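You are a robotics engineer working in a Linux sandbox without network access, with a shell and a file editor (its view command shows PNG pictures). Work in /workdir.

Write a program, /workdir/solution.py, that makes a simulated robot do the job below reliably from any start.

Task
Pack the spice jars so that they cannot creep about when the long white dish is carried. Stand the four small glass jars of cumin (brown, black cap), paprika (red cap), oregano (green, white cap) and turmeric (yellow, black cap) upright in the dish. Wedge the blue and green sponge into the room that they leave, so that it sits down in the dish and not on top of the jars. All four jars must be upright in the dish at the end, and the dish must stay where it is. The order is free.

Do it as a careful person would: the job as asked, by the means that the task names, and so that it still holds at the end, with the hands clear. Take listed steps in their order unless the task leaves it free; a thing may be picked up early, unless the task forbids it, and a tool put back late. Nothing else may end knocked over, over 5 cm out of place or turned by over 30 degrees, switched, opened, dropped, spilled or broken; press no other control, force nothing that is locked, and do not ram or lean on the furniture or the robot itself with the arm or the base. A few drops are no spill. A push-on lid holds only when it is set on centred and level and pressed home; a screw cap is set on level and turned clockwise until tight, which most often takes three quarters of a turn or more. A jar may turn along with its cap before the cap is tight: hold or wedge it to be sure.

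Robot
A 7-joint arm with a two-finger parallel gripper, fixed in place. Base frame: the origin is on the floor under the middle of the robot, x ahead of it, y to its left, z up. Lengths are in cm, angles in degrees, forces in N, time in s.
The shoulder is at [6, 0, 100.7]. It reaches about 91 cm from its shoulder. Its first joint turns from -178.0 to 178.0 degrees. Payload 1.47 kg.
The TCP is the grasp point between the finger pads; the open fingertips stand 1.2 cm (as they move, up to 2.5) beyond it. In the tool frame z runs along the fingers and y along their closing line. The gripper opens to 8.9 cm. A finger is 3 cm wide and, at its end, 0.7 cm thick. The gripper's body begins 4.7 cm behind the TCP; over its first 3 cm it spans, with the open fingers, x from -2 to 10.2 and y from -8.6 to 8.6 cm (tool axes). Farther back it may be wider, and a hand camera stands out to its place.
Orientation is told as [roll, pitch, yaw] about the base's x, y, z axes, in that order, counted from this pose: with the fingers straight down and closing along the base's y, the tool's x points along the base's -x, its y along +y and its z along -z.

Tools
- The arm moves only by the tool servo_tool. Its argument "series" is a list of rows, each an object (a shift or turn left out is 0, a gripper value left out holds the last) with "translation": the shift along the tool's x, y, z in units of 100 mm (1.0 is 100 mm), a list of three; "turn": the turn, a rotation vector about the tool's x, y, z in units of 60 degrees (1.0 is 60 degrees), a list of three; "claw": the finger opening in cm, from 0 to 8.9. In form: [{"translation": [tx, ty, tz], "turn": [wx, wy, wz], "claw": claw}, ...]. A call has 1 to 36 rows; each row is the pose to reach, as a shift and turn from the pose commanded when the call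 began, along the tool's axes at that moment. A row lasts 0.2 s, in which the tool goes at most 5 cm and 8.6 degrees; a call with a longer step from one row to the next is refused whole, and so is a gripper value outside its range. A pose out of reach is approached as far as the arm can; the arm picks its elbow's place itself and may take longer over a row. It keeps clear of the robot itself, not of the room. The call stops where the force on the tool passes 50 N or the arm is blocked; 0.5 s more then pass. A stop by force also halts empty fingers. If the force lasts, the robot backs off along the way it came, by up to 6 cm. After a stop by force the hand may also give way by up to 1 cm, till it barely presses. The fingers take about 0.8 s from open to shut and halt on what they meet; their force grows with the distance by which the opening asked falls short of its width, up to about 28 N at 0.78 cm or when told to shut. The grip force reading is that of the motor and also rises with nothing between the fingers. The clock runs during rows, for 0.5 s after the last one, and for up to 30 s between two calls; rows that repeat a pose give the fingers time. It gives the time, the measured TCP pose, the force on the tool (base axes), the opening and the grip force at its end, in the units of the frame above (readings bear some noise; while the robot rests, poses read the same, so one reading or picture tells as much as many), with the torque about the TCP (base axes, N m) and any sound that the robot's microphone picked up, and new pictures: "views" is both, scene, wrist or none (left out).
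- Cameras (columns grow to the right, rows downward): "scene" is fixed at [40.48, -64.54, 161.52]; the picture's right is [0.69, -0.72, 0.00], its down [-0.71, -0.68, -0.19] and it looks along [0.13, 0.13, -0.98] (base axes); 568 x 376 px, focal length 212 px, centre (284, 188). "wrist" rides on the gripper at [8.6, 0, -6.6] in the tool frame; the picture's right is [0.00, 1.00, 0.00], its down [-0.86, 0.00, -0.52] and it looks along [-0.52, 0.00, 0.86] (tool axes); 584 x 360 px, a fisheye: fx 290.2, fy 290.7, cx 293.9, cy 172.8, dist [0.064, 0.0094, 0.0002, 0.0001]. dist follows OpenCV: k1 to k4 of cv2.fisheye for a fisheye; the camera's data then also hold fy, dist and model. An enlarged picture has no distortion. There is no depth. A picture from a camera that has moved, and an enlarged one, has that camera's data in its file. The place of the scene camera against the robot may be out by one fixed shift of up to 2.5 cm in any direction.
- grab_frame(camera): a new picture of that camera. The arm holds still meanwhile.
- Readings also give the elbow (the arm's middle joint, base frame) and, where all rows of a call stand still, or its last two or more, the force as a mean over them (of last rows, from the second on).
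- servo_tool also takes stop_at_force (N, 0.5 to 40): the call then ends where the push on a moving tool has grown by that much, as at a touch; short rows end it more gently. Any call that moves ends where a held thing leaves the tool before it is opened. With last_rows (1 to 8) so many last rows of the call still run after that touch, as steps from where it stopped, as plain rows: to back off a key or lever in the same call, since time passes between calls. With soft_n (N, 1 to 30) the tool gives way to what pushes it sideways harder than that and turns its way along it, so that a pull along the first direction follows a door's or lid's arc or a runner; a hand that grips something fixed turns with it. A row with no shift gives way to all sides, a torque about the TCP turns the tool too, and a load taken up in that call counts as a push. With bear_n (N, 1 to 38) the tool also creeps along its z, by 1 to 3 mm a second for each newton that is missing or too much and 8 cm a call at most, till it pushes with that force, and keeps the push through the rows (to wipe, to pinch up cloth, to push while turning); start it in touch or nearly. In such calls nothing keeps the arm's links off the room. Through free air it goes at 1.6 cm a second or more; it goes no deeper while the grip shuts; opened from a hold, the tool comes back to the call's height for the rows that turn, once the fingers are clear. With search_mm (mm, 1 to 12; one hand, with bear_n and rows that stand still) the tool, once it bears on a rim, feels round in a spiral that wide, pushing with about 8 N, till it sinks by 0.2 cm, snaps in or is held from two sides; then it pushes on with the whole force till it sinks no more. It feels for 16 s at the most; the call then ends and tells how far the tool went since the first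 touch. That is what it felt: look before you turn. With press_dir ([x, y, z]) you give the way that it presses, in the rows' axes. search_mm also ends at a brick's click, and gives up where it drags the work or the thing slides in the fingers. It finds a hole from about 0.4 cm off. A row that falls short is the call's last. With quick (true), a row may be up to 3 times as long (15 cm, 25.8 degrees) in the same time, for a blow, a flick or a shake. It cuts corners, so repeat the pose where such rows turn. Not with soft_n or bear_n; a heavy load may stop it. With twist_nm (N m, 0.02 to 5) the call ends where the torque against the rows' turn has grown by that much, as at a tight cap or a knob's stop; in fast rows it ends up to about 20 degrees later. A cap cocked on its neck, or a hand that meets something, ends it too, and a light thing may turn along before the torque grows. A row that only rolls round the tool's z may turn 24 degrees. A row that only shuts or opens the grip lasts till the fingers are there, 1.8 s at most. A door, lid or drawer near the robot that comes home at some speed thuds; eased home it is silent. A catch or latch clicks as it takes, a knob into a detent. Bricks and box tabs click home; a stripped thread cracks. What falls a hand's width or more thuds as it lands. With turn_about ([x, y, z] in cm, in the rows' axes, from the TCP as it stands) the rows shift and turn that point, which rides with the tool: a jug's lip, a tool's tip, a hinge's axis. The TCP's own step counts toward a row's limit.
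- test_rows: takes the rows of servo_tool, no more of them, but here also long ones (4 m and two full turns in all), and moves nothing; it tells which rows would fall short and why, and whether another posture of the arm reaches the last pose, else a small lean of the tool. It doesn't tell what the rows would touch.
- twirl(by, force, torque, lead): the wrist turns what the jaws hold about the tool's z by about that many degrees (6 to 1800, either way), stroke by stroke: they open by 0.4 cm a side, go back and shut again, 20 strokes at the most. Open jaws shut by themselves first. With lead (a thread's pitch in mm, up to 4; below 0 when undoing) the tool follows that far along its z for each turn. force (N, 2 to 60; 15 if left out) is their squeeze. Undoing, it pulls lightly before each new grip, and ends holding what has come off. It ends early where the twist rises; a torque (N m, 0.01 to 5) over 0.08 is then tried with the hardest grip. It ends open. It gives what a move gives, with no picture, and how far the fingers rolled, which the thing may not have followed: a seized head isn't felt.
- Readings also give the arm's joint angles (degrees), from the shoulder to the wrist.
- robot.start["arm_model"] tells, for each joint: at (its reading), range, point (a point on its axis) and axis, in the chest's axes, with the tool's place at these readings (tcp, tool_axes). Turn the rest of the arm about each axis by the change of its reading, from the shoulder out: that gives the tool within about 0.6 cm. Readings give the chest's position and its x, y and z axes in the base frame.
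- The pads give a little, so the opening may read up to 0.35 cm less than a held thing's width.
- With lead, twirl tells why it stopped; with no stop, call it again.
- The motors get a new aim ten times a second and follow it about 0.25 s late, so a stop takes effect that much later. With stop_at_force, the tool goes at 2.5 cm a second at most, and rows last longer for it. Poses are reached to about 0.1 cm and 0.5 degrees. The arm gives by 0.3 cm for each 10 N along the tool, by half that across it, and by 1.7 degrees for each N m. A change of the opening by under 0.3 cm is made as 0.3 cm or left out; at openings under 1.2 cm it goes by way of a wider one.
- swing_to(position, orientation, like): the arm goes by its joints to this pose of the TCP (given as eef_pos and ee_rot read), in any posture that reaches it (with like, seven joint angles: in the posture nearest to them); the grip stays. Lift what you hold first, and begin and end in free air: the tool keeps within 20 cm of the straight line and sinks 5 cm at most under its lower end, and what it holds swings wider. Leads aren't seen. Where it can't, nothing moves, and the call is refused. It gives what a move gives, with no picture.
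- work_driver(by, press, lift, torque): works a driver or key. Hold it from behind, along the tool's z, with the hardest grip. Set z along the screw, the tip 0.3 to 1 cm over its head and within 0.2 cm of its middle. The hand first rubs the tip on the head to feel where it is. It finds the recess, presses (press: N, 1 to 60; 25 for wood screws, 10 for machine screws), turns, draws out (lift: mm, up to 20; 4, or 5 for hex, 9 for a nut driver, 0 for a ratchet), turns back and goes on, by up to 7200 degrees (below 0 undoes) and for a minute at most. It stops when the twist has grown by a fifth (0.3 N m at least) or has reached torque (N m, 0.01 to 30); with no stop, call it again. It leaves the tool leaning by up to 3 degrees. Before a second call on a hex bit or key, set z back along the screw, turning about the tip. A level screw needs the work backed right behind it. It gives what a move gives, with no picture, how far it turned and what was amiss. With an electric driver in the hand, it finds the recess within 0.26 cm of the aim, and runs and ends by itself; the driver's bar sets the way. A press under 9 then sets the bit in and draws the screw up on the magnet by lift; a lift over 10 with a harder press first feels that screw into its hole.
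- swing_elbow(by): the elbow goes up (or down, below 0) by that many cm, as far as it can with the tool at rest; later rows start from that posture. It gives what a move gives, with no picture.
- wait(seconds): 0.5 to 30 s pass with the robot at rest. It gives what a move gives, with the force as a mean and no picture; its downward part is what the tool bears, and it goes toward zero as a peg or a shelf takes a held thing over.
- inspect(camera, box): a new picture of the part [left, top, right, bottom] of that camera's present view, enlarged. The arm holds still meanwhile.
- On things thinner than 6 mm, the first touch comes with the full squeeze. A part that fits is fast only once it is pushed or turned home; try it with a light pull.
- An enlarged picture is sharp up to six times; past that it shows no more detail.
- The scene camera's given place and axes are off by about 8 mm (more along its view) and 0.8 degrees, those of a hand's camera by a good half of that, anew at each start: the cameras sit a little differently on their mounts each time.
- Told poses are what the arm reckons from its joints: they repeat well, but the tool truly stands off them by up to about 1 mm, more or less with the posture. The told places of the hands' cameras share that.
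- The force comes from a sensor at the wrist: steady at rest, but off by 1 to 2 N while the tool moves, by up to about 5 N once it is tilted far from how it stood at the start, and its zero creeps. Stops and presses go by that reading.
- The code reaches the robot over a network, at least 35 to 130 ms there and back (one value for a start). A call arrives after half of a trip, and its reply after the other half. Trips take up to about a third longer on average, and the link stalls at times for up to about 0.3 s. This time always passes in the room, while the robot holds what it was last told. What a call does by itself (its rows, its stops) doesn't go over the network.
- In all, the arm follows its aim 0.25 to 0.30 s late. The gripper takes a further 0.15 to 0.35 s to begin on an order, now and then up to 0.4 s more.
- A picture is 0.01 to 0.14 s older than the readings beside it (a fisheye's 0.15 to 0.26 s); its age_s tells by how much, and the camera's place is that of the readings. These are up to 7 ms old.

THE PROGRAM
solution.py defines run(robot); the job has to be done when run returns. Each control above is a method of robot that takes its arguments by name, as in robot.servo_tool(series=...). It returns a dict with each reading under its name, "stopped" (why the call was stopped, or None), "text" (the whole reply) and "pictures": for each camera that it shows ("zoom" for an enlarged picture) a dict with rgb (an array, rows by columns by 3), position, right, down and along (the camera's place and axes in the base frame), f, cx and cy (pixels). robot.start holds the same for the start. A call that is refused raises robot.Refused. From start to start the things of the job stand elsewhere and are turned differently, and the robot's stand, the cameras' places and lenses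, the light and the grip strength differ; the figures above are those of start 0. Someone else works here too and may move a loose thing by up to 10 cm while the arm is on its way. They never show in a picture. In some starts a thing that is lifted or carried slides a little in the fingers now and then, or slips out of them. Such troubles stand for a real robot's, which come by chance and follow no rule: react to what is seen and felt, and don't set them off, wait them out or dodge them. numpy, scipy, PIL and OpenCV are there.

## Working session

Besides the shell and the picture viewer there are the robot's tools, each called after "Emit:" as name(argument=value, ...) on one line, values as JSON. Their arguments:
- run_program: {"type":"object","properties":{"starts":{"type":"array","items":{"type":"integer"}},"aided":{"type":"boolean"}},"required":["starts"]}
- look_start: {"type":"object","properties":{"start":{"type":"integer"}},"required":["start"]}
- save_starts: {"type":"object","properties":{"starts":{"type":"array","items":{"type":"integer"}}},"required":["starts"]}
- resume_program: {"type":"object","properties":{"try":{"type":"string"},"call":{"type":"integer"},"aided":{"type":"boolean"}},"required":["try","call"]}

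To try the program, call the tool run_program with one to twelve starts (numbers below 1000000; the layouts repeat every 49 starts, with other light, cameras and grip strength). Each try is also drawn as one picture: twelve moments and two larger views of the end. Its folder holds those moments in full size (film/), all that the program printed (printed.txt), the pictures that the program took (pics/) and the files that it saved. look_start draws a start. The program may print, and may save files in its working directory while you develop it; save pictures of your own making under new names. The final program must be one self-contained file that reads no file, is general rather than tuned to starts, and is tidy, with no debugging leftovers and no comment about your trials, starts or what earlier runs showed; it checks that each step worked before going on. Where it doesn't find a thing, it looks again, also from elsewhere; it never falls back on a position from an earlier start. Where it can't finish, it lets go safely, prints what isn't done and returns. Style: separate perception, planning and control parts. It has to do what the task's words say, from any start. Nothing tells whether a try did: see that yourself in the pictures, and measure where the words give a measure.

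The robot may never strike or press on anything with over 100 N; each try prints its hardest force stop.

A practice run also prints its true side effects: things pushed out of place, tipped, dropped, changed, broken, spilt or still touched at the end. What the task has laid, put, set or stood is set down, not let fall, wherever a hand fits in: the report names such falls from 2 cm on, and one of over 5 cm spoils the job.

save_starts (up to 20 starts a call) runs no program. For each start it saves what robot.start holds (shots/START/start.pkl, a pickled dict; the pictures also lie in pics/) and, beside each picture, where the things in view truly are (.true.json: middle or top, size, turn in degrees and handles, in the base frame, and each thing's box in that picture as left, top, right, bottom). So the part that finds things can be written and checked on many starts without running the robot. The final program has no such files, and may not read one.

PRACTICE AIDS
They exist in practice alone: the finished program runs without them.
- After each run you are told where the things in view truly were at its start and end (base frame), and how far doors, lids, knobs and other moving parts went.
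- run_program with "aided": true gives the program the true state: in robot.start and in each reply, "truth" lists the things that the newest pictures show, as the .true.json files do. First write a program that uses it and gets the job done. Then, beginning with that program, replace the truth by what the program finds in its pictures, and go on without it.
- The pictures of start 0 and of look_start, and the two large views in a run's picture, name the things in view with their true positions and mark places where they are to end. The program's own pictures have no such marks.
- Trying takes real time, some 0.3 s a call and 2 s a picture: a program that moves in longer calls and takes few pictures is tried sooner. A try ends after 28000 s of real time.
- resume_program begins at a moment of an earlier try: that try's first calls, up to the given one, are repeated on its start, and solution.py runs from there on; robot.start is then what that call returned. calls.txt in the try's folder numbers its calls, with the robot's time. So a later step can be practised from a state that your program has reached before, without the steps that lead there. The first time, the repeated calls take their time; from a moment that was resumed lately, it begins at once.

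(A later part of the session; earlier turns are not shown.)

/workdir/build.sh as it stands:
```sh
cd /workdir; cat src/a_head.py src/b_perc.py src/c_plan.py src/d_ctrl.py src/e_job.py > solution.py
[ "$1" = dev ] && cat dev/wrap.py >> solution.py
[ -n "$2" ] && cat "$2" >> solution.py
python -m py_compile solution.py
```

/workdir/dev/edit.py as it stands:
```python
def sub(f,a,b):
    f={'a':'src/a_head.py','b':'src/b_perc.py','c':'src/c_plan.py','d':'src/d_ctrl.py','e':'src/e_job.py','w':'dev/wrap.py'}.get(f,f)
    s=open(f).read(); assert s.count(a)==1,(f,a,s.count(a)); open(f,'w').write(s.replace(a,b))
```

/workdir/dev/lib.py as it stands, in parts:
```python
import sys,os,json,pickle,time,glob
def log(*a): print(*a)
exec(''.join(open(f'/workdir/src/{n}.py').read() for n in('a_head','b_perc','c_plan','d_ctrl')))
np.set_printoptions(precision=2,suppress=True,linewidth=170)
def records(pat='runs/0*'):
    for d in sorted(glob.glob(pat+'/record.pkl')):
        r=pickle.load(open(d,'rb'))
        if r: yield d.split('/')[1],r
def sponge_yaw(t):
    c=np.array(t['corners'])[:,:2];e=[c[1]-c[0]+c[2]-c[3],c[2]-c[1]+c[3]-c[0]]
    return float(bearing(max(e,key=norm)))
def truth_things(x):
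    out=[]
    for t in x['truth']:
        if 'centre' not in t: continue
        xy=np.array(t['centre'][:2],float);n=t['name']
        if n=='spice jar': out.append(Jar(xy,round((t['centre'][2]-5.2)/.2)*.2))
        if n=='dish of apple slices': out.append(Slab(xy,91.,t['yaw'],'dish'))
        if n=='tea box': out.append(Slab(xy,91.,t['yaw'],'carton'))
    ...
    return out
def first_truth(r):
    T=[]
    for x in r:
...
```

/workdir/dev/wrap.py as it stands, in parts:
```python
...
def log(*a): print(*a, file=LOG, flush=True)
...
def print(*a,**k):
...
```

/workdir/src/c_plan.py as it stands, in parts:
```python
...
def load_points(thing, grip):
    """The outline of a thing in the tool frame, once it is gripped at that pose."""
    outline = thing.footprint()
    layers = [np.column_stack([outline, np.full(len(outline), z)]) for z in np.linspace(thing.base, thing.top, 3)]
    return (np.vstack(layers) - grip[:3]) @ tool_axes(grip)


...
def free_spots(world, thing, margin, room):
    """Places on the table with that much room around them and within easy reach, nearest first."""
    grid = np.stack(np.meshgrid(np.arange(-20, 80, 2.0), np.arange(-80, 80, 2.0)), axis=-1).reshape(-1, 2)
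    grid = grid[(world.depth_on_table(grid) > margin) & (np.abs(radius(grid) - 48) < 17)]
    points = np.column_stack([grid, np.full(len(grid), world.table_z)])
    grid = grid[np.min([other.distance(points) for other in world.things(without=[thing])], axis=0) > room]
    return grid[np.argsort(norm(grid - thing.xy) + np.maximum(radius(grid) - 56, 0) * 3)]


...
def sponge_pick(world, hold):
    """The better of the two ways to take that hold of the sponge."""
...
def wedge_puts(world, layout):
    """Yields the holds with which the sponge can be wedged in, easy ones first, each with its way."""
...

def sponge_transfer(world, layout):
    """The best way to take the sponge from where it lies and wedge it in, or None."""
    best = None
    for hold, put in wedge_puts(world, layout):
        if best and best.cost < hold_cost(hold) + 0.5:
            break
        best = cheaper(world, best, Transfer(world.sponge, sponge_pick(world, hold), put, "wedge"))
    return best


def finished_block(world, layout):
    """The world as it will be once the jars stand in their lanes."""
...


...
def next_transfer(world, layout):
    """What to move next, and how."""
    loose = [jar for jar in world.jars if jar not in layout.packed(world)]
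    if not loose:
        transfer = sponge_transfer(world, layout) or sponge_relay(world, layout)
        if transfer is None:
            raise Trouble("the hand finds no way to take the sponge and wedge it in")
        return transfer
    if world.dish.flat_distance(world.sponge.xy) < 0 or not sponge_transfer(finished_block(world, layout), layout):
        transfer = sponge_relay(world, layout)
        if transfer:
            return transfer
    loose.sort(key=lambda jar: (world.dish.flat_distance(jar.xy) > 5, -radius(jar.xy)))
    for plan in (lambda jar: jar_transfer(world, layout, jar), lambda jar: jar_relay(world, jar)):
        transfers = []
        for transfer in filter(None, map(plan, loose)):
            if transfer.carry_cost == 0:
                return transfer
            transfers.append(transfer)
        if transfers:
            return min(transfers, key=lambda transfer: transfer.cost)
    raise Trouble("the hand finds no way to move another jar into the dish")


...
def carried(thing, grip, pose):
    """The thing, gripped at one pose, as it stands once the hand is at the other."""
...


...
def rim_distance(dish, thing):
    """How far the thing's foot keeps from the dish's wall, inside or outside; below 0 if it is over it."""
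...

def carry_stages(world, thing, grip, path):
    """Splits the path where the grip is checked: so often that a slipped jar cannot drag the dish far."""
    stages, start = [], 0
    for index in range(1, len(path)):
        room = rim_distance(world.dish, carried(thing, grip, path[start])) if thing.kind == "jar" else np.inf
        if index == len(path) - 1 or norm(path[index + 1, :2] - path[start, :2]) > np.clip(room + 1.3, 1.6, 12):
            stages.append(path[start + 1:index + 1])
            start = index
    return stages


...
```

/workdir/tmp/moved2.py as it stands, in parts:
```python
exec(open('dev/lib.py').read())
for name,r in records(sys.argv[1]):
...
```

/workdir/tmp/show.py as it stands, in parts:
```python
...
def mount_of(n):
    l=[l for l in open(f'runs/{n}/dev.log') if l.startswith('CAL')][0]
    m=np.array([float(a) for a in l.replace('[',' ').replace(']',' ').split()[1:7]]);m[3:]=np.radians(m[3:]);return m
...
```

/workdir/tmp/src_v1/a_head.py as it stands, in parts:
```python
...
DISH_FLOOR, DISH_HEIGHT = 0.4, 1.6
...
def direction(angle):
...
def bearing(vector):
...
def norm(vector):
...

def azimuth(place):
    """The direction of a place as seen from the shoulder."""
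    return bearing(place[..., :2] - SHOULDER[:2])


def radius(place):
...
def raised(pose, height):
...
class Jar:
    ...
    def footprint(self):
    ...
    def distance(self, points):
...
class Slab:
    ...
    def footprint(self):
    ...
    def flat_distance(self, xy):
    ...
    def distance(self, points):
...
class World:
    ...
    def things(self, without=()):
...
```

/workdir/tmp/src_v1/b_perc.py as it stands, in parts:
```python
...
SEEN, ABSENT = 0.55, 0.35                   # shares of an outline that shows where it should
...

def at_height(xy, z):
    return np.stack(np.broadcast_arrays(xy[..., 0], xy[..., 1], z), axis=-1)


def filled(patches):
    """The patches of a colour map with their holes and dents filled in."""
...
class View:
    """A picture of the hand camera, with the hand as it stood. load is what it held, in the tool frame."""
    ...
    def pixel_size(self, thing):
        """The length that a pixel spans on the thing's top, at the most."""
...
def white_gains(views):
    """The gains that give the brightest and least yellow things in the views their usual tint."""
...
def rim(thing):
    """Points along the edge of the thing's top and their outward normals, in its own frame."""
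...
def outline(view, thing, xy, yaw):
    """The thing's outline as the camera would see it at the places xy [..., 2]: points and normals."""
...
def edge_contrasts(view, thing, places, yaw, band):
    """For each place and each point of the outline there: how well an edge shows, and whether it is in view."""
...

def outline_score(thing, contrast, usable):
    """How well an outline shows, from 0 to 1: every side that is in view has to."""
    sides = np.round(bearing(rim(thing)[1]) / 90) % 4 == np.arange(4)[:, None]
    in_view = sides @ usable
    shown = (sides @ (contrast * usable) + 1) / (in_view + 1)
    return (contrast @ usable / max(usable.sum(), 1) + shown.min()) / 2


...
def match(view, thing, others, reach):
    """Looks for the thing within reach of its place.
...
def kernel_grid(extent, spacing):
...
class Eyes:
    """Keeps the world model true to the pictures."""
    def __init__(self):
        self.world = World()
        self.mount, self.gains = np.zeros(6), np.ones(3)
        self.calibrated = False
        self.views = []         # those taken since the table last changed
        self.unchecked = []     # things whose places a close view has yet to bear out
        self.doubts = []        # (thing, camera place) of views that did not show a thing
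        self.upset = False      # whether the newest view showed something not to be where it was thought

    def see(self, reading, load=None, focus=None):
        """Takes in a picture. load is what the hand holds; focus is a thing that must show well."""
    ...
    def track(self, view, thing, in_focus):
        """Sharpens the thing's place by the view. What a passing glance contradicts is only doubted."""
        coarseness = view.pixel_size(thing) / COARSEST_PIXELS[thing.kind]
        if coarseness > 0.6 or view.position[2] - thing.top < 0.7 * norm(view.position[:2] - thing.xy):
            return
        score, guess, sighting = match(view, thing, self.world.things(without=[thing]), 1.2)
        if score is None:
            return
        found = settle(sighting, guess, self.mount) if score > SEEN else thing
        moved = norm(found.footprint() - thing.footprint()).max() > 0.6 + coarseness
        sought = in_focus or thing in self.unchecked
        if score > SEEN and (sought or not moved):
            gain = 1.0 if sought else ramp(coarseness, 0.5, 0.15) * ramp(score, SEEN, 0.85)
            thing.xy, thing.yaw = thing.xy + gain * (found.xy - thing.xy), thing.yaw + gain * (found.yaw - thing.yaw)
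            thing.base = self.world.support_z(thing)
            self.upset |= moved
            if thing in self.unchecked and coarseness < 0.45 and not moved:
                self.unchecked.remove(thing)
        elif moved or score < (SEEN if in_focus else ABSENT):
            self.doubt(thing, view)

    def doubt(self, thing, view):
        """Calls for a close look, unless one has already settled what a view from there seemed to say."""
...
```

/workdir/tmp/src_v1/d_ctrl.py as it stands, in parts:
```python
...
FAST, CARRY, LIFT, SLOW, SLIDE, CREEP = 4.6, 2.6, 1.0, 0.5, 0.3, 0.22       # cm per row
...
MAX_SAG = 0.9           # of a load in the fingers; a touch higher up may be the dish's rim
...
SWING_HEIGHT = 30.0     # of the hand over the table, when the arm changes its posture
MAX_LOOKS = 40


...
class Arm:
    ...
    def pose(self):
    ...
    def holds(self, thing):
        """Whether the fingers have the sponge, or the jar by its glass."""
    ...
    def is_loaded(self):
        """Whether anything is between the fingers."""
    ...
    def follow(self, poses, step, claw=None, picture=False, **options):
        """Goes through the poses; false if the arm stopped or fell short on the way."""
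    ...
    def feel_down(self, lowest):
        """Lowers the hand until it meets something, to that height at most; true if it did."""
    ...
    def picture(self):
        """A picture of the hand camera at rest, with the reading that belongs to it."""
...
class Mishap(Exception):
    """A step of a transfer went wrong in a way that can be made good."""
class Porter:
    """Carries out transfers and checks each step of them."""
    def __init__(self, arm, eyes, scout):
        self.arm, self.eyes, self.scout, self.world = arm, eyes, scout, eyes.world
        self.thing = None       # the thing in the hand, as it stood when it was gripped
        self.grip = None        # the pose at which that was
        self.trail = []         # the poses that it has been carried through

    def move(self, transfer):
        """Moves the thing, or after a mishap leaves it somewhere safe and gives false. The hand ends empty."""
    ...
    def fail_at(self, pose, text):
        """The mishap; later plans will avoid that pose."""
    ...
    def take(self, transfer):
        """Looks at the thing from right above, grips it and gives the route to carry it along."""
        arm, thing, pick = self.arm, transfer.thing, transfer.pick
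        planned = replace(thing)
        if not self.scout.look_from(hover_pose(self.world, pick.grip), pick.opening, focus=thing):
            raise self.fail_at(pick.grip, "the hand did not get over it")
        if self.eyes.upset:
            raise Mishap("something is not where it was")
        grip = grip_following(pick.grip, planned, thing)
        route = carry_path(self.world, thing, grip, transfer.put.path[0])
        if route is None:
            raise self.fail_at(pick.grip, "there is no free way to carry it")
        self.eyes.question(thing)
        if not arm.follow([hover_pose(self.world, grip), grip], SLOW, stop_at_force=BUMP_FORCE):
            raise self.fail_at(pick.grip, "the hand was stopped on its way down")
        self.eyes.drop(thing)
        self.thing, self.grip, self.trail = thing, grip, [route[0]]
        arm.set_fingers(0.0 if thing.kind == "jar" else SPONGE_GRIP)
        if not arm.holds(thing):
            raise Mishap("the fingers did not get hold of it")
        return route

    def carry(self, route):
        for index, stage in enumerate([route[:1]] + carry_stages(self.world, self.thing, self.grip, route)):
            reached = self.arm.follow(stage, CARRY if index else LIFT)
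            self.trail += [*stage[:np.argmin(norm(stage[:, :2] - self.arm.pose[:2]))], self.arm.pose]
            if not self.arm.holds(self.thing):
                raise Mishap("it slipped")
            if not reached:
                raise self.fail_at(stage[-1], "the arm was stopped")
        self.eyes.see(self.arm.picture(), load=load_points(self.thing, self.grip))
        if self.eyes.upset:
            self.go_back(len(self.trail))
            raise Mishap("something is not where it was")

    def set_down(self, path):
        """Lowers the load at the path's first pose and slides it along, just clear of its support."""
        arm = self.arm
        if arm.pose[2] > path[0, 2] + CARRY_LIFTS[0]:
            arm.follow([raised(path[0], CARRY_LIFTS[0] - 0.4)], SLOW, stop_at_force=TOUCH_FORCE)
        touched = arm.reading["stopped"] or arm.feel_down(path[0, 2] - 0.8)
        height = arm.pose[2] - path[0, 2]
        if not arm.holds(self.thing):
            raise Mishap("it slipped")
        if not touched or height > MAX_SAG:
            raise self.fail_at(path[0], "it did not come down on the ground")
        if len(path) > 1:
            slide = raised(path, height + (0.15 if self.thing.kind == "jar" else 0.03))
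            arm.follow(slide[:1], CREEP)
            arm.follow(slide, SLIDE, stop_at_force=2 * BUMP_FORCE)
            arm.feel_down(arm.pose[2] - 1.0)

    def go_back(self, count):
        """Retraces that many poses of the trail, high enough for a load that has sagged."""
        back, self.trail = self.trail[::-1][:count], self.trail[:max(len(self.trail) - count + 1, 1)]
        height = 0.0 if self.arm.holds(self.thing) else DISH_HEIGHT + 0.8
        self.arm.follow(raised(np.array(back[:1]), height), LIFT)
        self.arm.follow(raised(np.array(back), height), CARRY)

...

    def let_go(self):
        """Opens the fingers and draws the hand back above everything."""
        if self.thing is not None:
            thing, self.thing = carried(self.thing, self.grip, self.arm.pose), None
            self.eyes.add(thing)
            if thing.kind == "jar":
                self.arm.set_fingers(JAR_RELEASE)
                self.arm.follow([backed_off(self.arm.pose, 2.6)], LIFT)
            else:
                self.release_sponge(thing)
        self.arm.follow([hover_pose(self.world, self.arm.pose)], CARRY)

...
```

```bash
cd /workdir && python - <<'E'
exec(open('dev/edit.py').read())
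sub('b','''def outline_score(thing, contrast, usable):
    """How well an outline shows, from 0 to 1: every side that is in view has to."""
    sides = np.round(bearing(rim(thing)[1]) / 90) % 4 == np.arange(4)[:, None]
    in_view = sides @ usable
    shown = (sides @ (contrast * usable) + 1) / (in_view + 1)
    return (contrast @ usable / max(usable.sum(), 1) + shown.min()) / 2
''','''def worst_side(thing, contrast, usable):
    """How well the side shows that shows least; a side of which little is in view has the benefit of the doubt."""
    sides = np.round(bearing(rim(thing)[1]) / 90) % 4 == np.arange(4)[:, None]
    return np.min((sides @ (contrast * usable) + 1) / (sides @ usable + 1))


def outline_score(thing, contrast, usable):
    """How well an outline shows, from 0 to 1: every side that is in view has to."""
    return (contrast @ usable / max(usable.sum(), 1) + worst_side(thing, contrast, usable)) / 2


def lacks_side(view, thing, others):
    """Whether a stretch of one of the thing's sides is in view and is not even roughly where it should be."""
    contrast, usable = edge_contrasts(view, thing, thing.xy[None], thing.yaw, 0.7)
    unhidden = view.unhidden(outline(view, thing, thing.xy, thing.yaw)[0], others)
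    return worst_side(thing, contrast[0], usable[0] * unhidden) < 0.25
''')
E
cat > tmp/side.py <<'E'
exec(open('dev/lib.py').read())
def mount_of(n):
    l=[l for l in open(f'runs/{n}/dev.log') if l.startswith('CAL')][0]
    m=np.array([float(a) for a in l.replace('[',' ').replace(']',' ').split()[1:7]]);m[3:]=np.radians(m[3:]);return m
rng=np.random.default_rng(0)
def ws(v,d,O):
    c,u=edge_contrasts(v,d,d.xy[None],d.yaw,0.7);return worst_side(d,c[0],u[0]*v.unhidden(outline(v,d,d.xy,d.yaw)[0],O))
S={True:[],False:[]};D={'any':[],'long':[]};old=[]
for pat in sys.argv[1:]:
  for n,r in records(f'runs/{pat}*'):
    m=mount_of(n);g=white_gains([View(x,m,np.ones(3)) for x in r[:5]]);dish=None;known=[]
    for i,x in enumerate(r):
        T=truth_things(x)
        for t in T:
            if t.kind=='dish': dish=t
        if not x['calibrated'] or dish is None: continue
        v=View(x,m,g,x['load']);held=x['load'] is not None
        O=[t for t in T if t.kind!='dish' and not(held and norm(t.xy-np.array(x['eef_pos'][:2]))<4.5 and t.base>92.5)]
        if v.pixel_size(dish)/.42>.6 or v.position[2]-dish.top<.7*norm(v.position[:2]-dish.xy):
            if held: print('skipped',n,i)
            continue
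        d=replace(dish,xy=dish.xy+rng.normal(0,.15,2))
        w=ws(v,match(v,d,O,1.2)[1],O);S[held].append(w)
        if w<.4: print('low',n,i,held,round(w,2))
        if held and not any(dish.flat_distance(t.xy)<0 for t in O):
            for k in range(8):
                for key,ang in(('any',rng.uniform(0,360)),('long',dish.yaw+180*(k%2))):
                    d=replace(dish,xy=dish.xy+rng.uniform(3,10)*direction(ang))
                    sc,gs,_=match(v,d,O,1.2);D[key].append(ws(v,gs,O)<.25)
                    if key=='any': old.append(sc is not None and sc<ABSENT)
for h in S: print(h,len(S[h]),np.percentile(S[h],[0,1,5,50]))
print({k:np.mean(a) for k,a in D.items()},'old',np.mean(old))
E
timeout 570 python tmp/side.py 019 017 016
```

```text
low 019_start100 23 True 0.33
low 019_start102 31 False 0.28
low 019_start104 31 False 0.37
low 019_start80 31 False 0.17
low 019_start82 24 True 0.3
low 019_start82 32 False 0.31
low 019_start83 27 False 0.14
low 019_start83 30 False 0.36
low 019_start84 16 True 0.34
low 019_start84 27 True 0.39
low 019_start85 25 True 0.39
low 019_start85 30 False 0.3
low 019_start86 25 False 0.29
low 019_start86 28 False 0.29
low 019_start86 31 False 0.36
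low 019_start88 20 False 0.33
low 019_start99 23 False 0.27
low 019_start99 33 False 0.37
low 017_start52 33 False 0.17
low 017_start67 29 False 0.33
low 017_start68 34 False 0.3
low 017_start68 36 False 0.26
low 017_start68 38 False 0.25
low 017_start68 40 False 0.3
low 017_start69 26 False 0.33
low 017_start71 29 False 0.33
low 017_start73 16 False 0.32
low 017_start73 20 False 0.32
low 017_start73 23 False 0.26
low 017_start73 28 False 0.35
low 017_start73 29 False 0.25
low 017_start74 25 False 0.32
low 017_start75 29 False 0.33
low 017_start79 30 False 0.17
low 016_start49 31 False 0.19
low 016_start49 32 False 0.39
low 016_start50 28 False 0.37
low 016_start50 36 False 0.27Traceback (most recent call last):
  File "/workdir/tmp/side.py", line 11, in <module>
    m=mount_of(n);g=white_gains([View(x,m,np.ones(3)) for x in r[:5]]);dish=None;known=[]
  File "/workdir/tmp/side.py", line 3, in mount_of
    l=[l for l in open(f'runs/{n}/dev.log') if l.startswith('CAL')][0]
      ~~~~~~~~~~~~~~~~~~~~~~~~~~~~~~~~~~~~~~~~~~~~~~~~~~~~~~~~~~~~~^^^
IndexError: list index out of range
```

```bash
cd /workdir && python - <<'E'
exec(open('dev/edit.py').read())
sub('b','''    contrast, usable = edge_contrasts(view, thing, thing.xy[None], thing.yaw, 0.7)
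    unhidden = view.unhidden(outline(view, thing, thing.xy, thing.yaw)[0], others)
    return worst_side(thing, contrast[0], usable[0] * unhidden) < 0.25
''','''    places = thing.xy + kernel_grid(0.5, 0.25).reshape(-1, 2)
    contrast, usable = edge_contrasts(view, thing, places, thing.yaw, max(1.5 * view.pixel_size(thing), 0.2))
    unhidden = view.unhidden(outline(view, thing, thing.xy, thing.yaw)[0], others)
    return worst_side(thing, contrast.max(axis=0), usable.min(axis=0) * unhidden) < 0.3
''')
s=open('tmp/side.py').read()
s=s.replace("c,u=edge_contrasts(v,d,d.xy[None],d.yaw,0.7);return worst_side(d,c[0],u[0]*","c,u=edge_contrasts(v,d,d.xy+kernel_grid(.5,.25).reshape(-1,2),d.yaw,max(1.5*v.pixel_size(d),.2));return worst_side(d,c.max(0),u.min(0)*").replace("<.25","<.3").replace("w<.4","w<.6")
s=s.replace("    m=mount_of(n);g","    if n=='016_start52': continue\n    m=mount_of(n);g")
open('tmp/side.py','w').write(s)
E
timeout 570 python tmp/side.py 019 017 016
```

```text
low 017_start68 34 False 0.45
low 017_start68 36 False 0.45
low 017_start68 38 False 0.44
low 017_start68 40 False 0.44
low 016_start57 30 False 0.59
low 016_start63 25 False 0.53
low 016_start63 28 False 0.5
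low 016_start65 23 False 0.52
True 178 [0.76 0.96 1.   1.  ]
False 517 [0.44 0.52 0.96 1.  ]
{'any': np.float64(0.8513513513513513), 'long': np.float64(0.42905405405405406)} old 0.4391891891891892
```

```bash
cd /workdir && python - <<'E'
exec(open('dev/edit.py').read())
sub('b','''        score, guess, sighting = match(view, thing, self.world.things(without=[thing]), 1.2)
        if score is None:
            return
''','''        others = self.world.things(without=[thing])
        score, guess, sighting = match(view, thing, others, 1.2)
        if thing.kind == "dish" and lacks_side(view, guess, others):
            score = 0.0
        if score is None:
            return
''')
sub('c','''def sponge_transfer(world, layout):
''','''def can_take_sponge(world, layout):
    """Whether the hand gets to the sponge with one of the holds that can wedge it in."""
    return any(np.isfinite(sponge_pick(world, hold).cost) for hold, _ in wedge_puts(world, layout))


def sponge_transfer(world, layout):
''')
sub('c','''or not sponge_transfer(finished_block(world, layout), layout):''','''or not can_take_sponge(finished_block(world, layout), layout):''')
sub('c','''def carry_stages(''','''def refuges(world, thing, grip, trail, from_start):
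    """Indices of a few poses of the trail, some way apart, below which there is room to set the thing down."""
    chosen = [0] if from_start else []
    for index in range(len(trail))[::1 if from_start else -1]:
        there = carried(thing, grip, trail[index])
        foot = at_height(there.footprint(), world.table_z)
        rooms = [other.distance(foot).min() for other in world.things(without=[world.dish])]
        apart = all(norm(trail[index][:2] - trail[other][:2]) > 5 for other in chosen)
        if apart and min(rooms + [rim_distance(world.dish, there)]) > 1.0:
            chosen.append(index)
    return chosen[:3] or [0]


def carry_stages(''')
sub('b','''def at_height(xy, z):
    return np.stack(np.broadcast_arrays(xy[..., 0], xy[..., 1], z), axis=-1)


''','')
sub('a','''def azimuth(place):''','''def at_height(xy, z):
    return np.stack(np.broadcast_arrays(xy[..., 0], xy[..., 1], z), axis=-1)


def azimuth(place):''')
sub('c','''    points = np.column_stack([grid, np.full(len(grid), world.table_z)])
''','''    points = at_height(grid, world.table_z)
''')
sub('c','''    outline = thing.footprint()
    layers = [np.column_stack([outline, np.full(len(outline), z)]) for z in np.linspace(thing.base, thing.top, 3)]
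''','''    layers = [at_height(thing.footprint(), z) for z in np.linspace(thing.base, thing.top, 3)]
''')
s=open('src/d_ctrl.py').read()
i=s.index('    def carry(self, route):');j=s.index('    def set_down(')
s=s[:i]+'''    def carry(self, route):
        """Follows the route, checking the grip after every stage and the view every few centimetres."""
        stages, looked_from = [route[:1]] + carry_stages(self.world, self.thing, self.grip, route), route[0]
        for index, stage in enumerate(stages):
            look = stage is stages[-1] or norm(stage[-1, :2] - looked_from[:2]) > LOOK_SPACING
            reached = self.arm.follow(stage, CARRY if index else LIFT, picture=look)
            self.trail += [*stage[:np.argmin(norm(stage[:, :2] - self.arm.pose[:2]))], self.arm.pose]
            if not self.arm.holds(self.thing):
                raise Mishap("it slipped")
            if not reached:
                raise self.fail_at(stage[-1], "the arm was stopped")
            if look:
                looked_from = stage[-1]
                self.eyes.see(self.arm.picture(), load=load_points(self.thing, self.grip))
                if self.eyes.upset:
                    raise Mishap("something is not where it was")

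'''+s[j:]
i=s.index('    def go_back(');j=s.index('    def let_go(')
s=s[:i]+'''    def retrace(self, start, end):
        """Follows the trail from one of its poses to another, high enough for a load that has sagged."""
        height = 1.0 if self.arm.holds(self.thing) else DISH_HEIGHT + 0.8
        poses = raised(np.array(self.trail)[np.arange(start, end, np.sign(end - start)).tolist() + [end]], height)
        self.arm.follow(poses[:1], LIFT)
        self.arm.follow(poses, CARRY)

    def set_aside(self):
        """Sets whatever is in the fingers down on its trail: where it came from, or nearby if it is slipping.

        Where it touches early it may stand on the dish's rim, so another place is tried; if it
        touches as early there, it has only sagged in the fingers.
        """
        arm = self.arm
        if self.thing is None or not arm.is_loaded():
            return
        ground, here = self.grip[2] - self.thing.base + self.world.table_z, len(self.trail) - 1
        for refuge in refuges(self.world, self.thing, self.grip, self.trail, from_start=arm.holds(self.thing)):
            if refuge != here:
                self.retrace(here, refuge)
            if arm.is_loaded():
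                arm.feel_down(ground - 0.8)
            height, here = arm.pose[2] - ground, refuge
            if not arm.holds(self.thing) or height < MAX_SAG or any(abs(height - other) < 0.3 for other in self.touches):
                return
            self.touches.append(height)

'''+s[j:]
open('src/d_ctrl.py','w').write(s)
sub('d','''        if not touched or height > MAX_SAG:
            raise''','''        if not touched or height > MAX_SAG:
            self.touches.append(height)
            raise''')
sub('d','''        self.thing, self.grip, self.trail = thing, grip, [route[0]]
''','''        self.thing, self.grip, self.trail, self.touches = thing, grip, [route[0]], []
''')
sub('d','''        self.trail = []         # the poses that it has been carried through
''','''        self.trail = []         # the poses that it has been carried through
        self.touches = []       # the heights over the ground at which it has touched down too early
''')
sub('d','''MAX_LOOKS = 40
''','''LOOK_SPACING = 6.0      # of the pictures along a carry
MAX_LOOKS = 40
''')
sub('d','''            if not arm.holds(self.thing) or height < MAX_SAG or any(abs(height - other) < 0.3 for other in self.touches):
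''','''            level = height < MAX_SAG or any(abs(height - other) < 0.3 for other in self.touches)
            if level or not arm.holds(self.thing):
''')
E
cat dev/fault1.py; timeout 570 python dev/plantest.py 34 41 47 27
```

```text
# belief errors standing in for moved things, and one forced second wedging
_nt=next_transfer;_cnt=[0];_rng=np.random.default_rng(int(time.time()))
def next_transfer(w,l):
    _cnt[0]+=1
    loose=[j for j in w.jars if j not in l.packed(w)]
    th=max(loose,key=lambda j:radius(j.xy)) if _cnt[0]==2 else (w.sponge if not loose and not hasattr(w,'_s') else None)
    if th is not None:
        if th is w.sponge: w._s=1
        for _ in range(100):
            xy=th.xy+_rng.uniform(2,10)*direction(_rng.uniform(0,360))
            if w.depth_on_table(xy)>-2 and min(o.distance(at_height(xy,91.)) for o in w.things(without=[th]))>7: break
        log('FAULT',th.kind,th.xy,'->',xy);th.xy=xy
    return _nt(w,l)
_iw=is_wedged;_once=[]
def is_wedged(w,l):
    r=_iw(w,l)
    if r and not _once: _once.append(1);return False
    return r
34 near gc1.5 9s | pJ l0 c0.1 h3 | pJ l0 c0.6 h3 | pJ l0 c0.0 h3 | pJ l0 c3.3 h3 g1.8 | rS l0 c1.0 h3 x0 | wS l6 c4.0 h3 x2 14s
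41 near gc1.5 10s | pJ l6 c1.3 h3 | pJ l6 c1.5 h3 | pJ l0 c0.0 h3 | pJ l0 c3.4 h3 g1.8 | rS l0 c1.2 h3 x0 | wS l6 c3.2 h3 x2 16s
47 near gc1.5 7s | rS l0 c0.1 h3 x0 | pJ l0 c0.3 h3 | pJ l0 c0.5 h3 | pJ l0 c0.1 h3 | pJ l0 c3.4 h3 g1.9 | wS l0 c0.8 h3 x2 11s
27 near gc1.5 8s | pJ l6 c1.1 h3 | pJ l0 c0.4 h3 | pJ l0 c0.2 h3 | pJ l0 c3.6 h3 g1.2 | wS l6 c4.3 h3 x2 12s
```

```bash
cd /workdir && cat > dev/fault2.py <<'E'

# a belief error standing in for a dish that is moved during the first carry; one failed sponge set-down
_rng=np.random.default_rng(int(time.time()));_F={'blind':False,'n':0,'mode':int(_rng.integers(3)),'s':0}
_cl=choose_layout
def choose_layout(w):
    _F['n']+=1
    if _F['n']==1:
        d=w.dish;xy0=d.xy.copy()
        for _ in range(300):
            ang=_rng.uniform(0,360) if _F['mode']==0 else d.yaw+180*_rng.integers(2)
            d.xy=xy0+_rng.uniform(2.5,10 if _F['mode']<2 else 6)*direction(ang)
            if min(o.distance(at_height(d.footprint(),91.)).min() for o in w.things(without=[d]))>1.5 and radius(d.xy)<75: break
        log('>>> FAULT mode',_F['mode'],xy0,'->',d.xy);_F['blind']=True
    return _cl(w)
_tr=Eyes.track
def _tr3(s,view,thing,f):
    if not(_F['blind'] and thing.kind=='dish'): _tr(s,view,thing,f)
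Eyes.track=_tr3
_ca=Porter.carry
def _ca2(s,route):
    if _F['mode']<2: _F['blind']=False
    try: _ca(s,route)
    finally: _F['blind']=False
Porter.carry=_ca2
_sd=Porter.set_down
def _sd2(s,path):
    if s.thing.kind=='sponge' and not _F['s']:
        _F['s']=1;path=raised(path,-1.2)
    _sd(s,path)
Porter.set_down=_sd2
E
sh build.sh dev dev/fault2.py
```

```text
(no output)
```

Emit:
run_program(starts=[48,41,34,42,43,45,47,3], aided=true)

```text
start 48: the program ran to its end; ended at 377 s after 177 calls; force stops 0; side effects: none; picture: runs/023_start48/film.png
truly, at the start (base frame, cm): spice jar middle [37.5, 43.7, 96.2], turned -45.0 degrees; slice dish top [58.8, 20.7, 91.4], turned -150.0 degrees; spice jar middle [65.2, 9.5, 96.2], turned -45.0 degrees; spice jar middle [28.0, 41.3, 96.2], turned 129.0 degrees; spice jar middle [46.2, 1.9, 96.2], turned 142.0 degrees; sponge middle [37.5, 28.0, 92.6]; dish of apple slices middle [58.8, 20.7, 91.8], turned -150.0 degrees; lid middle [46.2, 1.9, 100.8], turned 142.0 degrees; lid middle [65.2, 9.5, 100.8], turned -45.0 degrees; tea box middle [71.4, -6.1, 94.8], turned -45.0 degrees; lid middle [37.5, 43.7, 100.8], turned -45.0 degrees; lid middle [28.0, 41.3, 100.8], turned 129.0 degrees
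truly, at the end (base frame, cm): spice jar middle [51.1, 13.0, 96.6], turned -144.0 degrees; slice dish top [58.9, 20.5, 91.4], turned -150.0 degrees; spice jar middle [48.6, 17.2, 96.6], turned -46.0 degrees; spice jar middle [55.1, 15.3, 96.6], turned 89.0 degrees; spice jar middle [52.5, 19.7, 96.6], turned -145.0 degrees; sponge middle [59.5, 20.8, 93.0]; dish of apple slices middle [58.9, 20.5, 91.8], turned -150.0 degrees; lid middle [55.1, 15.3, 101.2], turned 89.0 degrees; lid middle [52.5, 19.7, 101.2], turned -145.0 degrees; lid middle [51.1, 13.0, 101.2], turned -144.0 degrees; lid middle [48.6, 17.2, 101.2], turned -46.0 degrees; tea box middle [71.4, -6.1, 94.8], turned -45.0 degrees
Moving the jar: it did not come down on the ground; trying anew.
Moving the sponge: it did not come down on the ground; trying anew.
Done: the four jars stand in the dish and the sponge is wedged in behind them.

start 41: the program ran to its end; ended at 512 s after 225 calls; force stops 0; side effects: none; picture: runs/023_start41/film.png
truly, at the start (base frame, cm): spice jar middle [68.7, 20.4, 96.2], turned -88.0 degrees; slice dish top [65.4, -15.8, 91.4], turned -26.0 degrees; spice jar middle [59.9, -34.4, 96.2], turned -90.0 degrees; spice jar middle [46.0, 17.1, 96.2], turned 94.0 degrees; spice jar middle [38.1, -25.5, 96.2], turned -176.0 degrees; sponge middle [45.7, 1.6, 92.6]; dish of apple slices middle [65.4, -15.8, 91.8], turned -26.0 degrees; lid middle [46.0, 17.1, 100.8], turned 94.0 degrees; lid middle [38.1, -25.5, 100.8], turned -176.0 degrees
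truly, at the end (base frame, cm): spice jar middle [55.0, -13.4, 96.6], turned -140.0 degrees; slice dish top [65.4, -15.8, 91.4], turned -26.0 degrees; spice jar middle [57.1, -9.0, 96.6], turned -5.0 degrees; spice jar middle [61.3, -10.9, 96.6], turned 55.0 degrees; spice jar middle [59.2, -15.6, 96.6], turned 150.0 degrees; sponge middle [66.3, -16.2, 93.0]; dish of apple slices middle [65.4, -15.8, 91.8], turned -26.0 degrees; lid middle [59.2, -15.6, 101.2], turned 150.0 degrees; lid middle [61.3, -10.9, 101.2], turned 55.0 degrees; lid middle [55.0, -13.4, 101.2], turned -140.0 degrees; lid middle [57.1, -9.0, 101.2], turned -5.0 degrees; tea box middle [53.2, -49.8, 94.8], turned -90.0 degrees
Moving the jar: it did not come down on the ground; trying anew.
Moving the jar: something is not where it was; trying anew.
Moving the jar: it did not come down on the ground; trying anew.
Moving the sponge: it did not come down on the ground; trying anew.
Done: the four jars stand in the dish and the sponge is wedged in behind them.

start 34: the program ran to its end; ended at 387 s after 169 calls; force stops 0; side effects: none; picture: runs/023_start34/film.png
truly, at the start (base frame, cm): spice jar middle [35.9, 53.5, 96.2], turned -45.0 degrees; slice dish top [52.7, 43.2, 91.4], turned 40.0 degrees; spice jar middle [53.9, 25.9, 96.2], turned -131.0 degrees; spice jar middle [20.3, 45.2, 96.2], turned 129.0 degrees; spice jar middle [46.8, 13.9, 96.2], turned 42.0 degrees; sponge middle [33.3, 20.4, 92.6]; dish of apple slices middle [52.7, 43.2, 91.8], turned 40.0 degrees; lid middle [20.3, 45.2, 100.8], turned 129.0 degrees; lid middle [35.9, 53.5, 100.8], turned -45.0 degrees; lid middle [46.8, 13.9, 100.8], turned 42.0 degrees; lid middle [53.9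, 25.9, 100.8], turned -132.0 degrees
truly, at the end (base frame, cm): spice jar middle [43.1, 38.3, 96.6], turned -59.0 degrees; slice dish top [52.7, 43.2, 91.4], turned 40.0 degrees; spice jar middle [46.2, 34.7, 96.6], turned 166.0 degrees; spice jar middle [49.8, 37.5, 96.6], turned 96.0 degrees; spice jar middle [46.6, 41.4, 96.6], turned 111.0 degrees; sponge middle [53.3, 43.7, 93.0]; dish of apple slices middle [52.7, 43.2, 91.8], turned 40.0 degrees; lid middle [49.8, 37.5, 101.2], turned 96.0 degrees; lid middle [46.6, 41.4, 101.2], turned 111.0 degrees; lid middle [46.2, 34.7, 101.2], turned 166.0 degrees; lid middle [43.1, 38.3, 101.2], turned -59.0 degrees
Moving the jar: it did not come down on the ground; trying anew.
Moving the jar: something is not where it was; trying anew.
Moving the sponge: it did not come down on the ground; trying anew.
Done: the four jars stand in the dish and the sponge is wedged in behind them.

start 42: the program ran to its end; ended at 355 s after 174 calls; force stops 0; side effects: none; picture: runs/023_start42/film.png
truly, at the start (base frame, cm): spice jar middle [37.9, 34.5, 96.2], turned 135.0 degrees; slice dish top [52.5, 21.5, 91.4], turned -55.0 degrees; spice jar middle [62.0, -0.8, 96.2], turned -45.0 degrees; spice jar middle [21.8, 27.7, 96.2], turned 128.0 degrees; spice jar middle [39.8, -4.3, 96.2], turned 131.0 degrees; sponge middle [22.8, 13.9, 92.6]; dish of apple slices middle [52.5, 21.5, 91.8], turned -55.0 degrees; lid middle [39.8, -4.3, 100.8], turned 131.0 degrees; lid middle [62.0, -0.8, 100.8], turned -45.0 degrees; lid middle [21.8, 27.7, 100.8], turned 128.0 degrees; lid middle [37.9, 34.5, 100.8], turned 135.0 degrees; tea box middle [68.2, -16.4, 94.8], turned -45.0 degrees
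truly, at the end (base frame, cm): spice jar middle [51.2, 27.8, 96.6], turned 74.0 degrees; slice dish top [52.5, 21.6, 91.4], turned -55.0 degrees; spice jar middle [44.3, 28.7, 96.6], turned -7.0 degrees; spice jar middle [47.0, 24.8, 96.6], turned 150.0 degrees; spice jar middle [48.4, 31.6, 96.6], turned 165.0 degrees; sponge middle [53.0, 20.9, 93.0]; dish of apple slices middle [52.5, 21.6, 91.8], turned -55.0 degrees; lid middle [51.2, 27.8, 101.2], turned 74.0 degrees; lid middle [47.0, 24.8, 101.2], turned 150.0 degrees; lid middle [48.4, 31.6, 101.2], turned 165.0 degrees; lid middle [44.3, 28.7, 101.2], turned -7.0 degrees
Moving the sponge: it did not come down on the ground; trying anew.
Done: the four jars stand in the dish and the sponge is wedged in behind them.

start 43: the program ran to its end; ended at 343 s after 152 calls; force stops 0; side effects: none; picture: runs/023_start43/film.png
truly, at the start (base frame, cm): spice jar middle [45.8, 52.0, 96.2], turned -45.0 degrees; slice dish top [62.7, 23.6, 91.4], turned -137.0 degrees; spice jar middle [73.5, 17.8, 96.2], turned -45.0 degrees; spice jar middle [38.4, 43.2, 96.2], turned -42.0 degrees; spice jar middle [63.8, 9.0, 96.2], turned -129.0 degrees; sponge middle [53.6, 39.5, 92.6]; dish of apple slices middle [62.7, 23.6, 91.8], turned -137.0 degrees; lid middle [38.4, 43.2, 100.8], turned -42.0 degrees; lid middle [45.8, 52.0, 100.8], turned -45.0 degrees; lid middle [63.8, 9.0, 100.8], turned -129.0 degrees
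truly, at the end (base frame, cm): spice jar middle [56.8, 14.4, 96.6], turned -133.0 degrees; slice dish top [62.7, 23.4, 91.4], turned -137.0 degrees; spice jar middle [53.4, 18.0, 96.6], turned -39.0 degrees; spice jar middle [56.9, 21.4, 96.6], turned -9.0 degrees; spice jar middle [60.2, 17.6, 96.6], turned -105.0 degrees; sponge middle [63.5, 24.1, 93.0]; dish of apple slices middle [62.7, 23.4, 91.8], turned -137.0 degrees; lid middle [60.2, 17.6, 101.2], turned -105.0 degrees; lid middle [56.9, 21.4, 101.2], turned -9.0 degrees; lid middle [56.8, 14.4, 101.2], turned -133.0 degrees; lid middle [53.4, 18.0, 101.2], turned -39.0 degrees; tea box middle [79.7, 2.2, 94.8], turned -45.0 degrees
Moving the jar: something is not where it was; trying anew.
Moving the sponge: it did not come down on the ground; trying anew.
Done: the four jars stand in the dish and the sponge is wedged in behind them.

start 45: the program ran to its end; ended at 403 s after 211 calls; force stops 0; side effects: none; picture: runs/023_start45/film.png
truly, at the start (base frame, cm): spice jar middle [26.2, 63.3, 96.2], turned 139.0 degrees; slice dish top [36.1, 40.6, 91.4], turned -83.0 degrees; spice jar middle [51.0, 17.5, 96.2], turned 137.0 degrees; spice jar middle [14.5, 46.8, 96.2], turned -45.0 degrees; spice jar middle [39.4, 15.1, 96.2], turned 51.0 degrees; sponge middle [19.3, 30.8, 92.6]; dish of apple slices middle [36.1, 40.6, 91.8], turned -83.0 degrees; lid middle [39.4, 15.1, 100.8], turned 51.0 degrees; lid middle [51.0, 17.5, 100.8], turned 137.0 degrees; lid middle [14.5, 46.8, 100.8], turned -45.0 degrees; lid middle [26.2, 63.3, 100.8], turned 139.0 degrees; tea box middle [60.0, 6.5, 94.8], turned -45.0 degrees
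truly, at the end (base frame, cm): spice jar middle [39.5, 30.4, 96.6], turned 114.0 degrees; slice dish top [36.1, 40.6, 91.4], turned -83.0 degrees; spice jar middle [34.7, 29.9, 96.6], turned 105.0 degrees; spice jar middle [34.2, 34.6, 96.6], turned -28.0 degrees; spice jar middle [39.2, 35.6, 96.6], turned 78.0 degrees; sponge middle [35.9, 41.8, 93.0]; dish of apple slices middle [36.1, 40.6, 91.8], turned -83.0 degrees; lid middle [39.2, 35.6, 101.2], turned 78.0 degrees; lid middle [34.2, 34.6, 101.2], turned -28.0 degrees; lid middle [39.5, 30.4, 101.2], turned 114.0 degrees; lid middle [34.7, 29.9, 101.2], turned 105.0 degrees; tea box middle [60.0, 6.5, 94.8], turned -45.0 degrees
Moving the jar: it did not come down on the ground; trying anew.
Moving the jar: it slipped; trying anew.
Moving the sponge: it did not come down on the ground; trying anew.
Done: the four jars stand in the dish and the sponge is wedged in behind them.

start 47: the program ran to its end; ended at 370 s after 178 calls; force stops 0; side effects: none; picture: runs/023_start47/film.png
truly, at the start (base frame, cm): spice jar middle [39.7, 45.6, 96.2], turned -134.0 degrees; slice dish top [44.4, 27.6, 91.4], turned 24.0 degrees; spice jar middle [66.8, 11.8, 96.2], turned -139.0 degrees; spice jar middle [23.9, 30.3, 96.2], turned -45.0 degrees; spice jar middle [44.4, 7.1, 96.2], turned -133.0 degrees; sponge middle [26.6, 14.4, 92.6]; dish of apple slices middle [44.4, 27.6, 91.8], turned 24.0 degrees; lid middle [23.9, 30.3, 100.8], turned -45.0 degrees; lid middle [39.7, 45.6, 100.8], turned -134.0 degrees
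truly, at the end (base frame, cm): spice jar middle [33.8, 25.6, 96.6], turned -90.0 degrees; slice dish top [44.4, 27.6, 91.4], turned 24.0 degrees; spice jar middle [35.9, 21.0, 96.6], turned -114.0 degrees; spice jar middle [40.2, 22.9, 96.6], turned -127.0 degrees; spice jar middle [38.0, 27.5, 96.6], turned -107.0 degrees; sponge middle [45.2, 28.0, 93.0]; dish of apple slices middle [44.4, 27.6, 91.8], turned 24.0 degrees; lid middle [40.2, 22.9, 101.2], turned -127.0 degrees; lid middle [38.0, 27.5, 101.2], turned -107.0 degrees; lid middle [35.9, 21.0, 101.2], turned -114.0 degrees; lid middle [33.8, 25.6, 101.2], turned -90.0 degrees
Moving the sponge: something is not where it was; trying anew.
Moving the sponge: it did not come down on the ground; trying anew.
Done: the four jars stand in the dish and the sponge is wedged in behind them.

start 3: the program ran to its end; ended at 356 s after 161 calls; force stops 0; side effects: none; picture: runs/023_start3/film.png
truly, at the start (base frame, cm): spice jar middle [62.6, 4.4, 96.2], turned -174.0 degrees; slice dish top [63.3, -16.7, 91.4], turned 63.0 degrees; spice jar middle [51.3, -40.8, 96.2], turned 83.0 degrees; spice jar middle [45.8, 9.8, 96.2], turned -2.0 degrees; spice jar middle [37.4, -35.0, 96.2], turned 89.0 degrees; sponge middle [46.2, -21.7, 92.6]; dish of apple slices middle [63.3, -16.7, 91.8], turned 63.0 degrees; lid middle [45.8, 9.8, 100.8], turned -2.0 degrees; lid middle [62.6, 4.4, 100.8], turned -174.0 degrees
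truly, at the end (base frame, cm): spice jar middle [60.7, -27.1, 96.6], turned 165.0 degrees; slice dish top [63.1, -16.7, 91.4], turned 64.0 degrees; spice jar middle [56.2, -24.8, 96.6], turned 100.0 degrees; spice jar middle [58.4, -20.3, 96.6], turned -88.0 degrees; spice jar middle [62.9, -22.9, 96.6], turned -169.0 degrees; sponge middle [63.7, -15.6, 93.0]; dish of apple slices middle [63.1, -16.7, 91.8], turned 64.0 degrees; lid middle [58.4, -20.3, 101.2], turned -88.0 degrees; lid middle [62.9, -22.9, 101.2], turned -169.0 degrees; lid middle [56.2, -24.8, 101.2], turned 100.0 degrees; lid middle [60.7, -27.1, 101.2], turned 165.0 degrees; tea box middle [53.1, -54.8, 94.8], turned -90.0 degrees
Moving the sponge: it did not come down on the ground; trying anew.
Done: the four jars stand in the dish and the sponge is wedged in behind them.
```

```bash
cd /workdir && python dev/brief.py 023 | cut -c1-420; grep -h FAULT runs/023_*/dev.log; grep -n -B3 -A9 'jar: it did not come down' runs/023_start41/dev.log | cut -c1-170 | head -48
```

```text
>>> FAULT mode 2 [ 63.3 -16.6] -> [ 65.24 -12.78]
>>> FAULT mode 2 [52.77 43.15] -> [49.17 40.17]
>>> FAULT mode 2 [ 65.51 -15.66] -> [ 70.12 -17.89]
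>>> FAULT mode 2 [52.57 21.52] -> [54.07 19.39]
>>> FAULT mode 0 [62.77 23.61] -> [60.85 26.64]
>>> FAULT mode 2 [35.94 40.72] -> [36.53 35.63]
>>> FAULT mode 0 [44.44 27.58] -> [42.52 30.61]
>>> FAULT mode 2 [58.83 20.45] -> [56.58 19.14]
77-see 22 j0.02 j0.12 j0.13 d5.17/-0.2 s0.02/0.4 c0.15/0.1 | unch []   0.0s
78-   INHAND spice jar [-0.99 -0.01  2.19] dz -2.4 tilt 0 
79-  #43 t109 servo n17 p[77.76, -23.49, 100.14] g4.43 gf27.7 F[0.1, -0.1, 0.8] e119 j[-8, 43, -18] stopped in row 11: the force on the tool changed by as much as was ask
80:>>> Moving the jar: it did not come down on the ground; trying anew.
81-  #44 t110 servo n3 p[77.75, -23.46, 102.77] g4.43 gf27.8 F[0.1, 0.0, -1.5] e119 j[-8, 43, -18]  
82-  #45 t114 servo n18 p[68.89, 20.42, 102.77] g4.43 gf27.8 F[0.0, -0.6, -1.1] e127 j[22, 19, -5]  
83-  #46 t120 servo n23 p[68.87, 20.42, 98.53] g4.43 gf27.5 F[0.5, -0.2, 0.3] e126 j[22, 20, -5] stopped in row 22: the force on the tool changed by as much as was asked;
84-  #47 t121 servo n3 p[68.88, 20.41, 98.53] g5.27 gf0.1 F[0.2, -0.1, 0.4] e126 j[22, 20, -4]  
85-  #48 t122 servo n3 p[67.8, 20.01, 101.13] g5.27 gf0.1 F[0.1, 0.1, -0.1] e127 j[22, 17, -4]  
86-  #49 t123 servo n3 p[65.07, 19.16, 107.44] g5.27 gf0.1 F[0.3, -0.5, -0.4] e129 j[22, 10, -4]  
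87-  #50 t125 servo n6 p[62.87, 18.46, 121.25] g8.88 gf0.1 F[0.2, -0.5, -0.1] e130 j[22, 0, -4]  
88-see 23 j0.02 j0.12 j0.13 j0.11 d5.17/-0.2 s0.02/0.4 | unch []  j:1.00 0.0s
89-STATE [] dish [ 70.12 -17.89] 154.2  False
--
148-see 36 j0.02 j0.15 j0.13 d0.12/0.1 s0.03/0.3 c0.15/0.1 | unch []   0.0s
149-   INHAND spice jar [-0.45  0.    3.34] dz -3.37 tilt 0 
150-  #84 t215 servo n17 p[56.46, -13.22, 99.95] g4.43 gf28.3 F[0.3, 0.1, -0.4] e129 j[-2, 4, -13] stopped in row 12: the force on the tool changed by as much as was aske
151:>>> Moving the jar: it did not come down on the ground; trying anew.
152-  #85 t216 servo n3 p[56.38, -13.2, 102.77] g4.43 gf27.3 F[0.2, 0.1, -1.9] e130 j[-2, 4, -13]  
153-  #86 t219 servo n14 p[69.05, 20.47, 102.92] g4.43 gf27.7 F[0.0, 0.1, -1.4] e121 j[17, 36, 2]  
154-  #87 t224 servo n23 p[69.03, 20.44, 99.54] g4.43 gf28.4 F[0.4, -0.1, -0.1] e122 j[16, 35, 2] stopped in row 18: the force on the tool changed by as much as was asked
155-  #88 t225 servo n3 p[69.03, 20.44, 99.54] g5.31 gf0.1 F[0.3, -0.2, -0.2] e122 j[16, 35, 2]  
156-  #89 t226 servo n3 p[68.74, 20.37, 102.11] g5.31 gf0.0 F[0.3, 0.1, -0.2] e122 j[16, 34, 2]  
157-  #90 t227 servo n3 p[68.17, 20.18, 107.49] g5.27 gf0.0 F[0.6, 0.1, -0.8] e121 j[16, 36, 3]  
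158-  #91 t229 servo n6 p[63.06, 18.42, 121.24] g8.88 gf0.1 F[0.6, -0.1, -0.5] e130 j[15, 0, 3]  
159-see 37 j0.02 j0.15 j0.13 j0.12 d0.12/0.1 s0.03/0.3 | unch []  j:0.99 d:1.00 0.0s
160-STATE [] dish [ 65.52 -15.77] 153.9  FalseTraceback (most recent call last):
  File "/workdir/dev/brief.py", line 7, in <module>
    elif l.startswith('>>>'): ev.append('['+l[4:60].split(';')[0].split(':')[0 if 'Done' in l else 1].strip()+']')
                                            ~~~~~~~~~~~~~~~~~~~~~~~~~~~~~~~~^^^^^^^^^^^^^^^^^^^^^^^^^
IndexError: list index out of range
```

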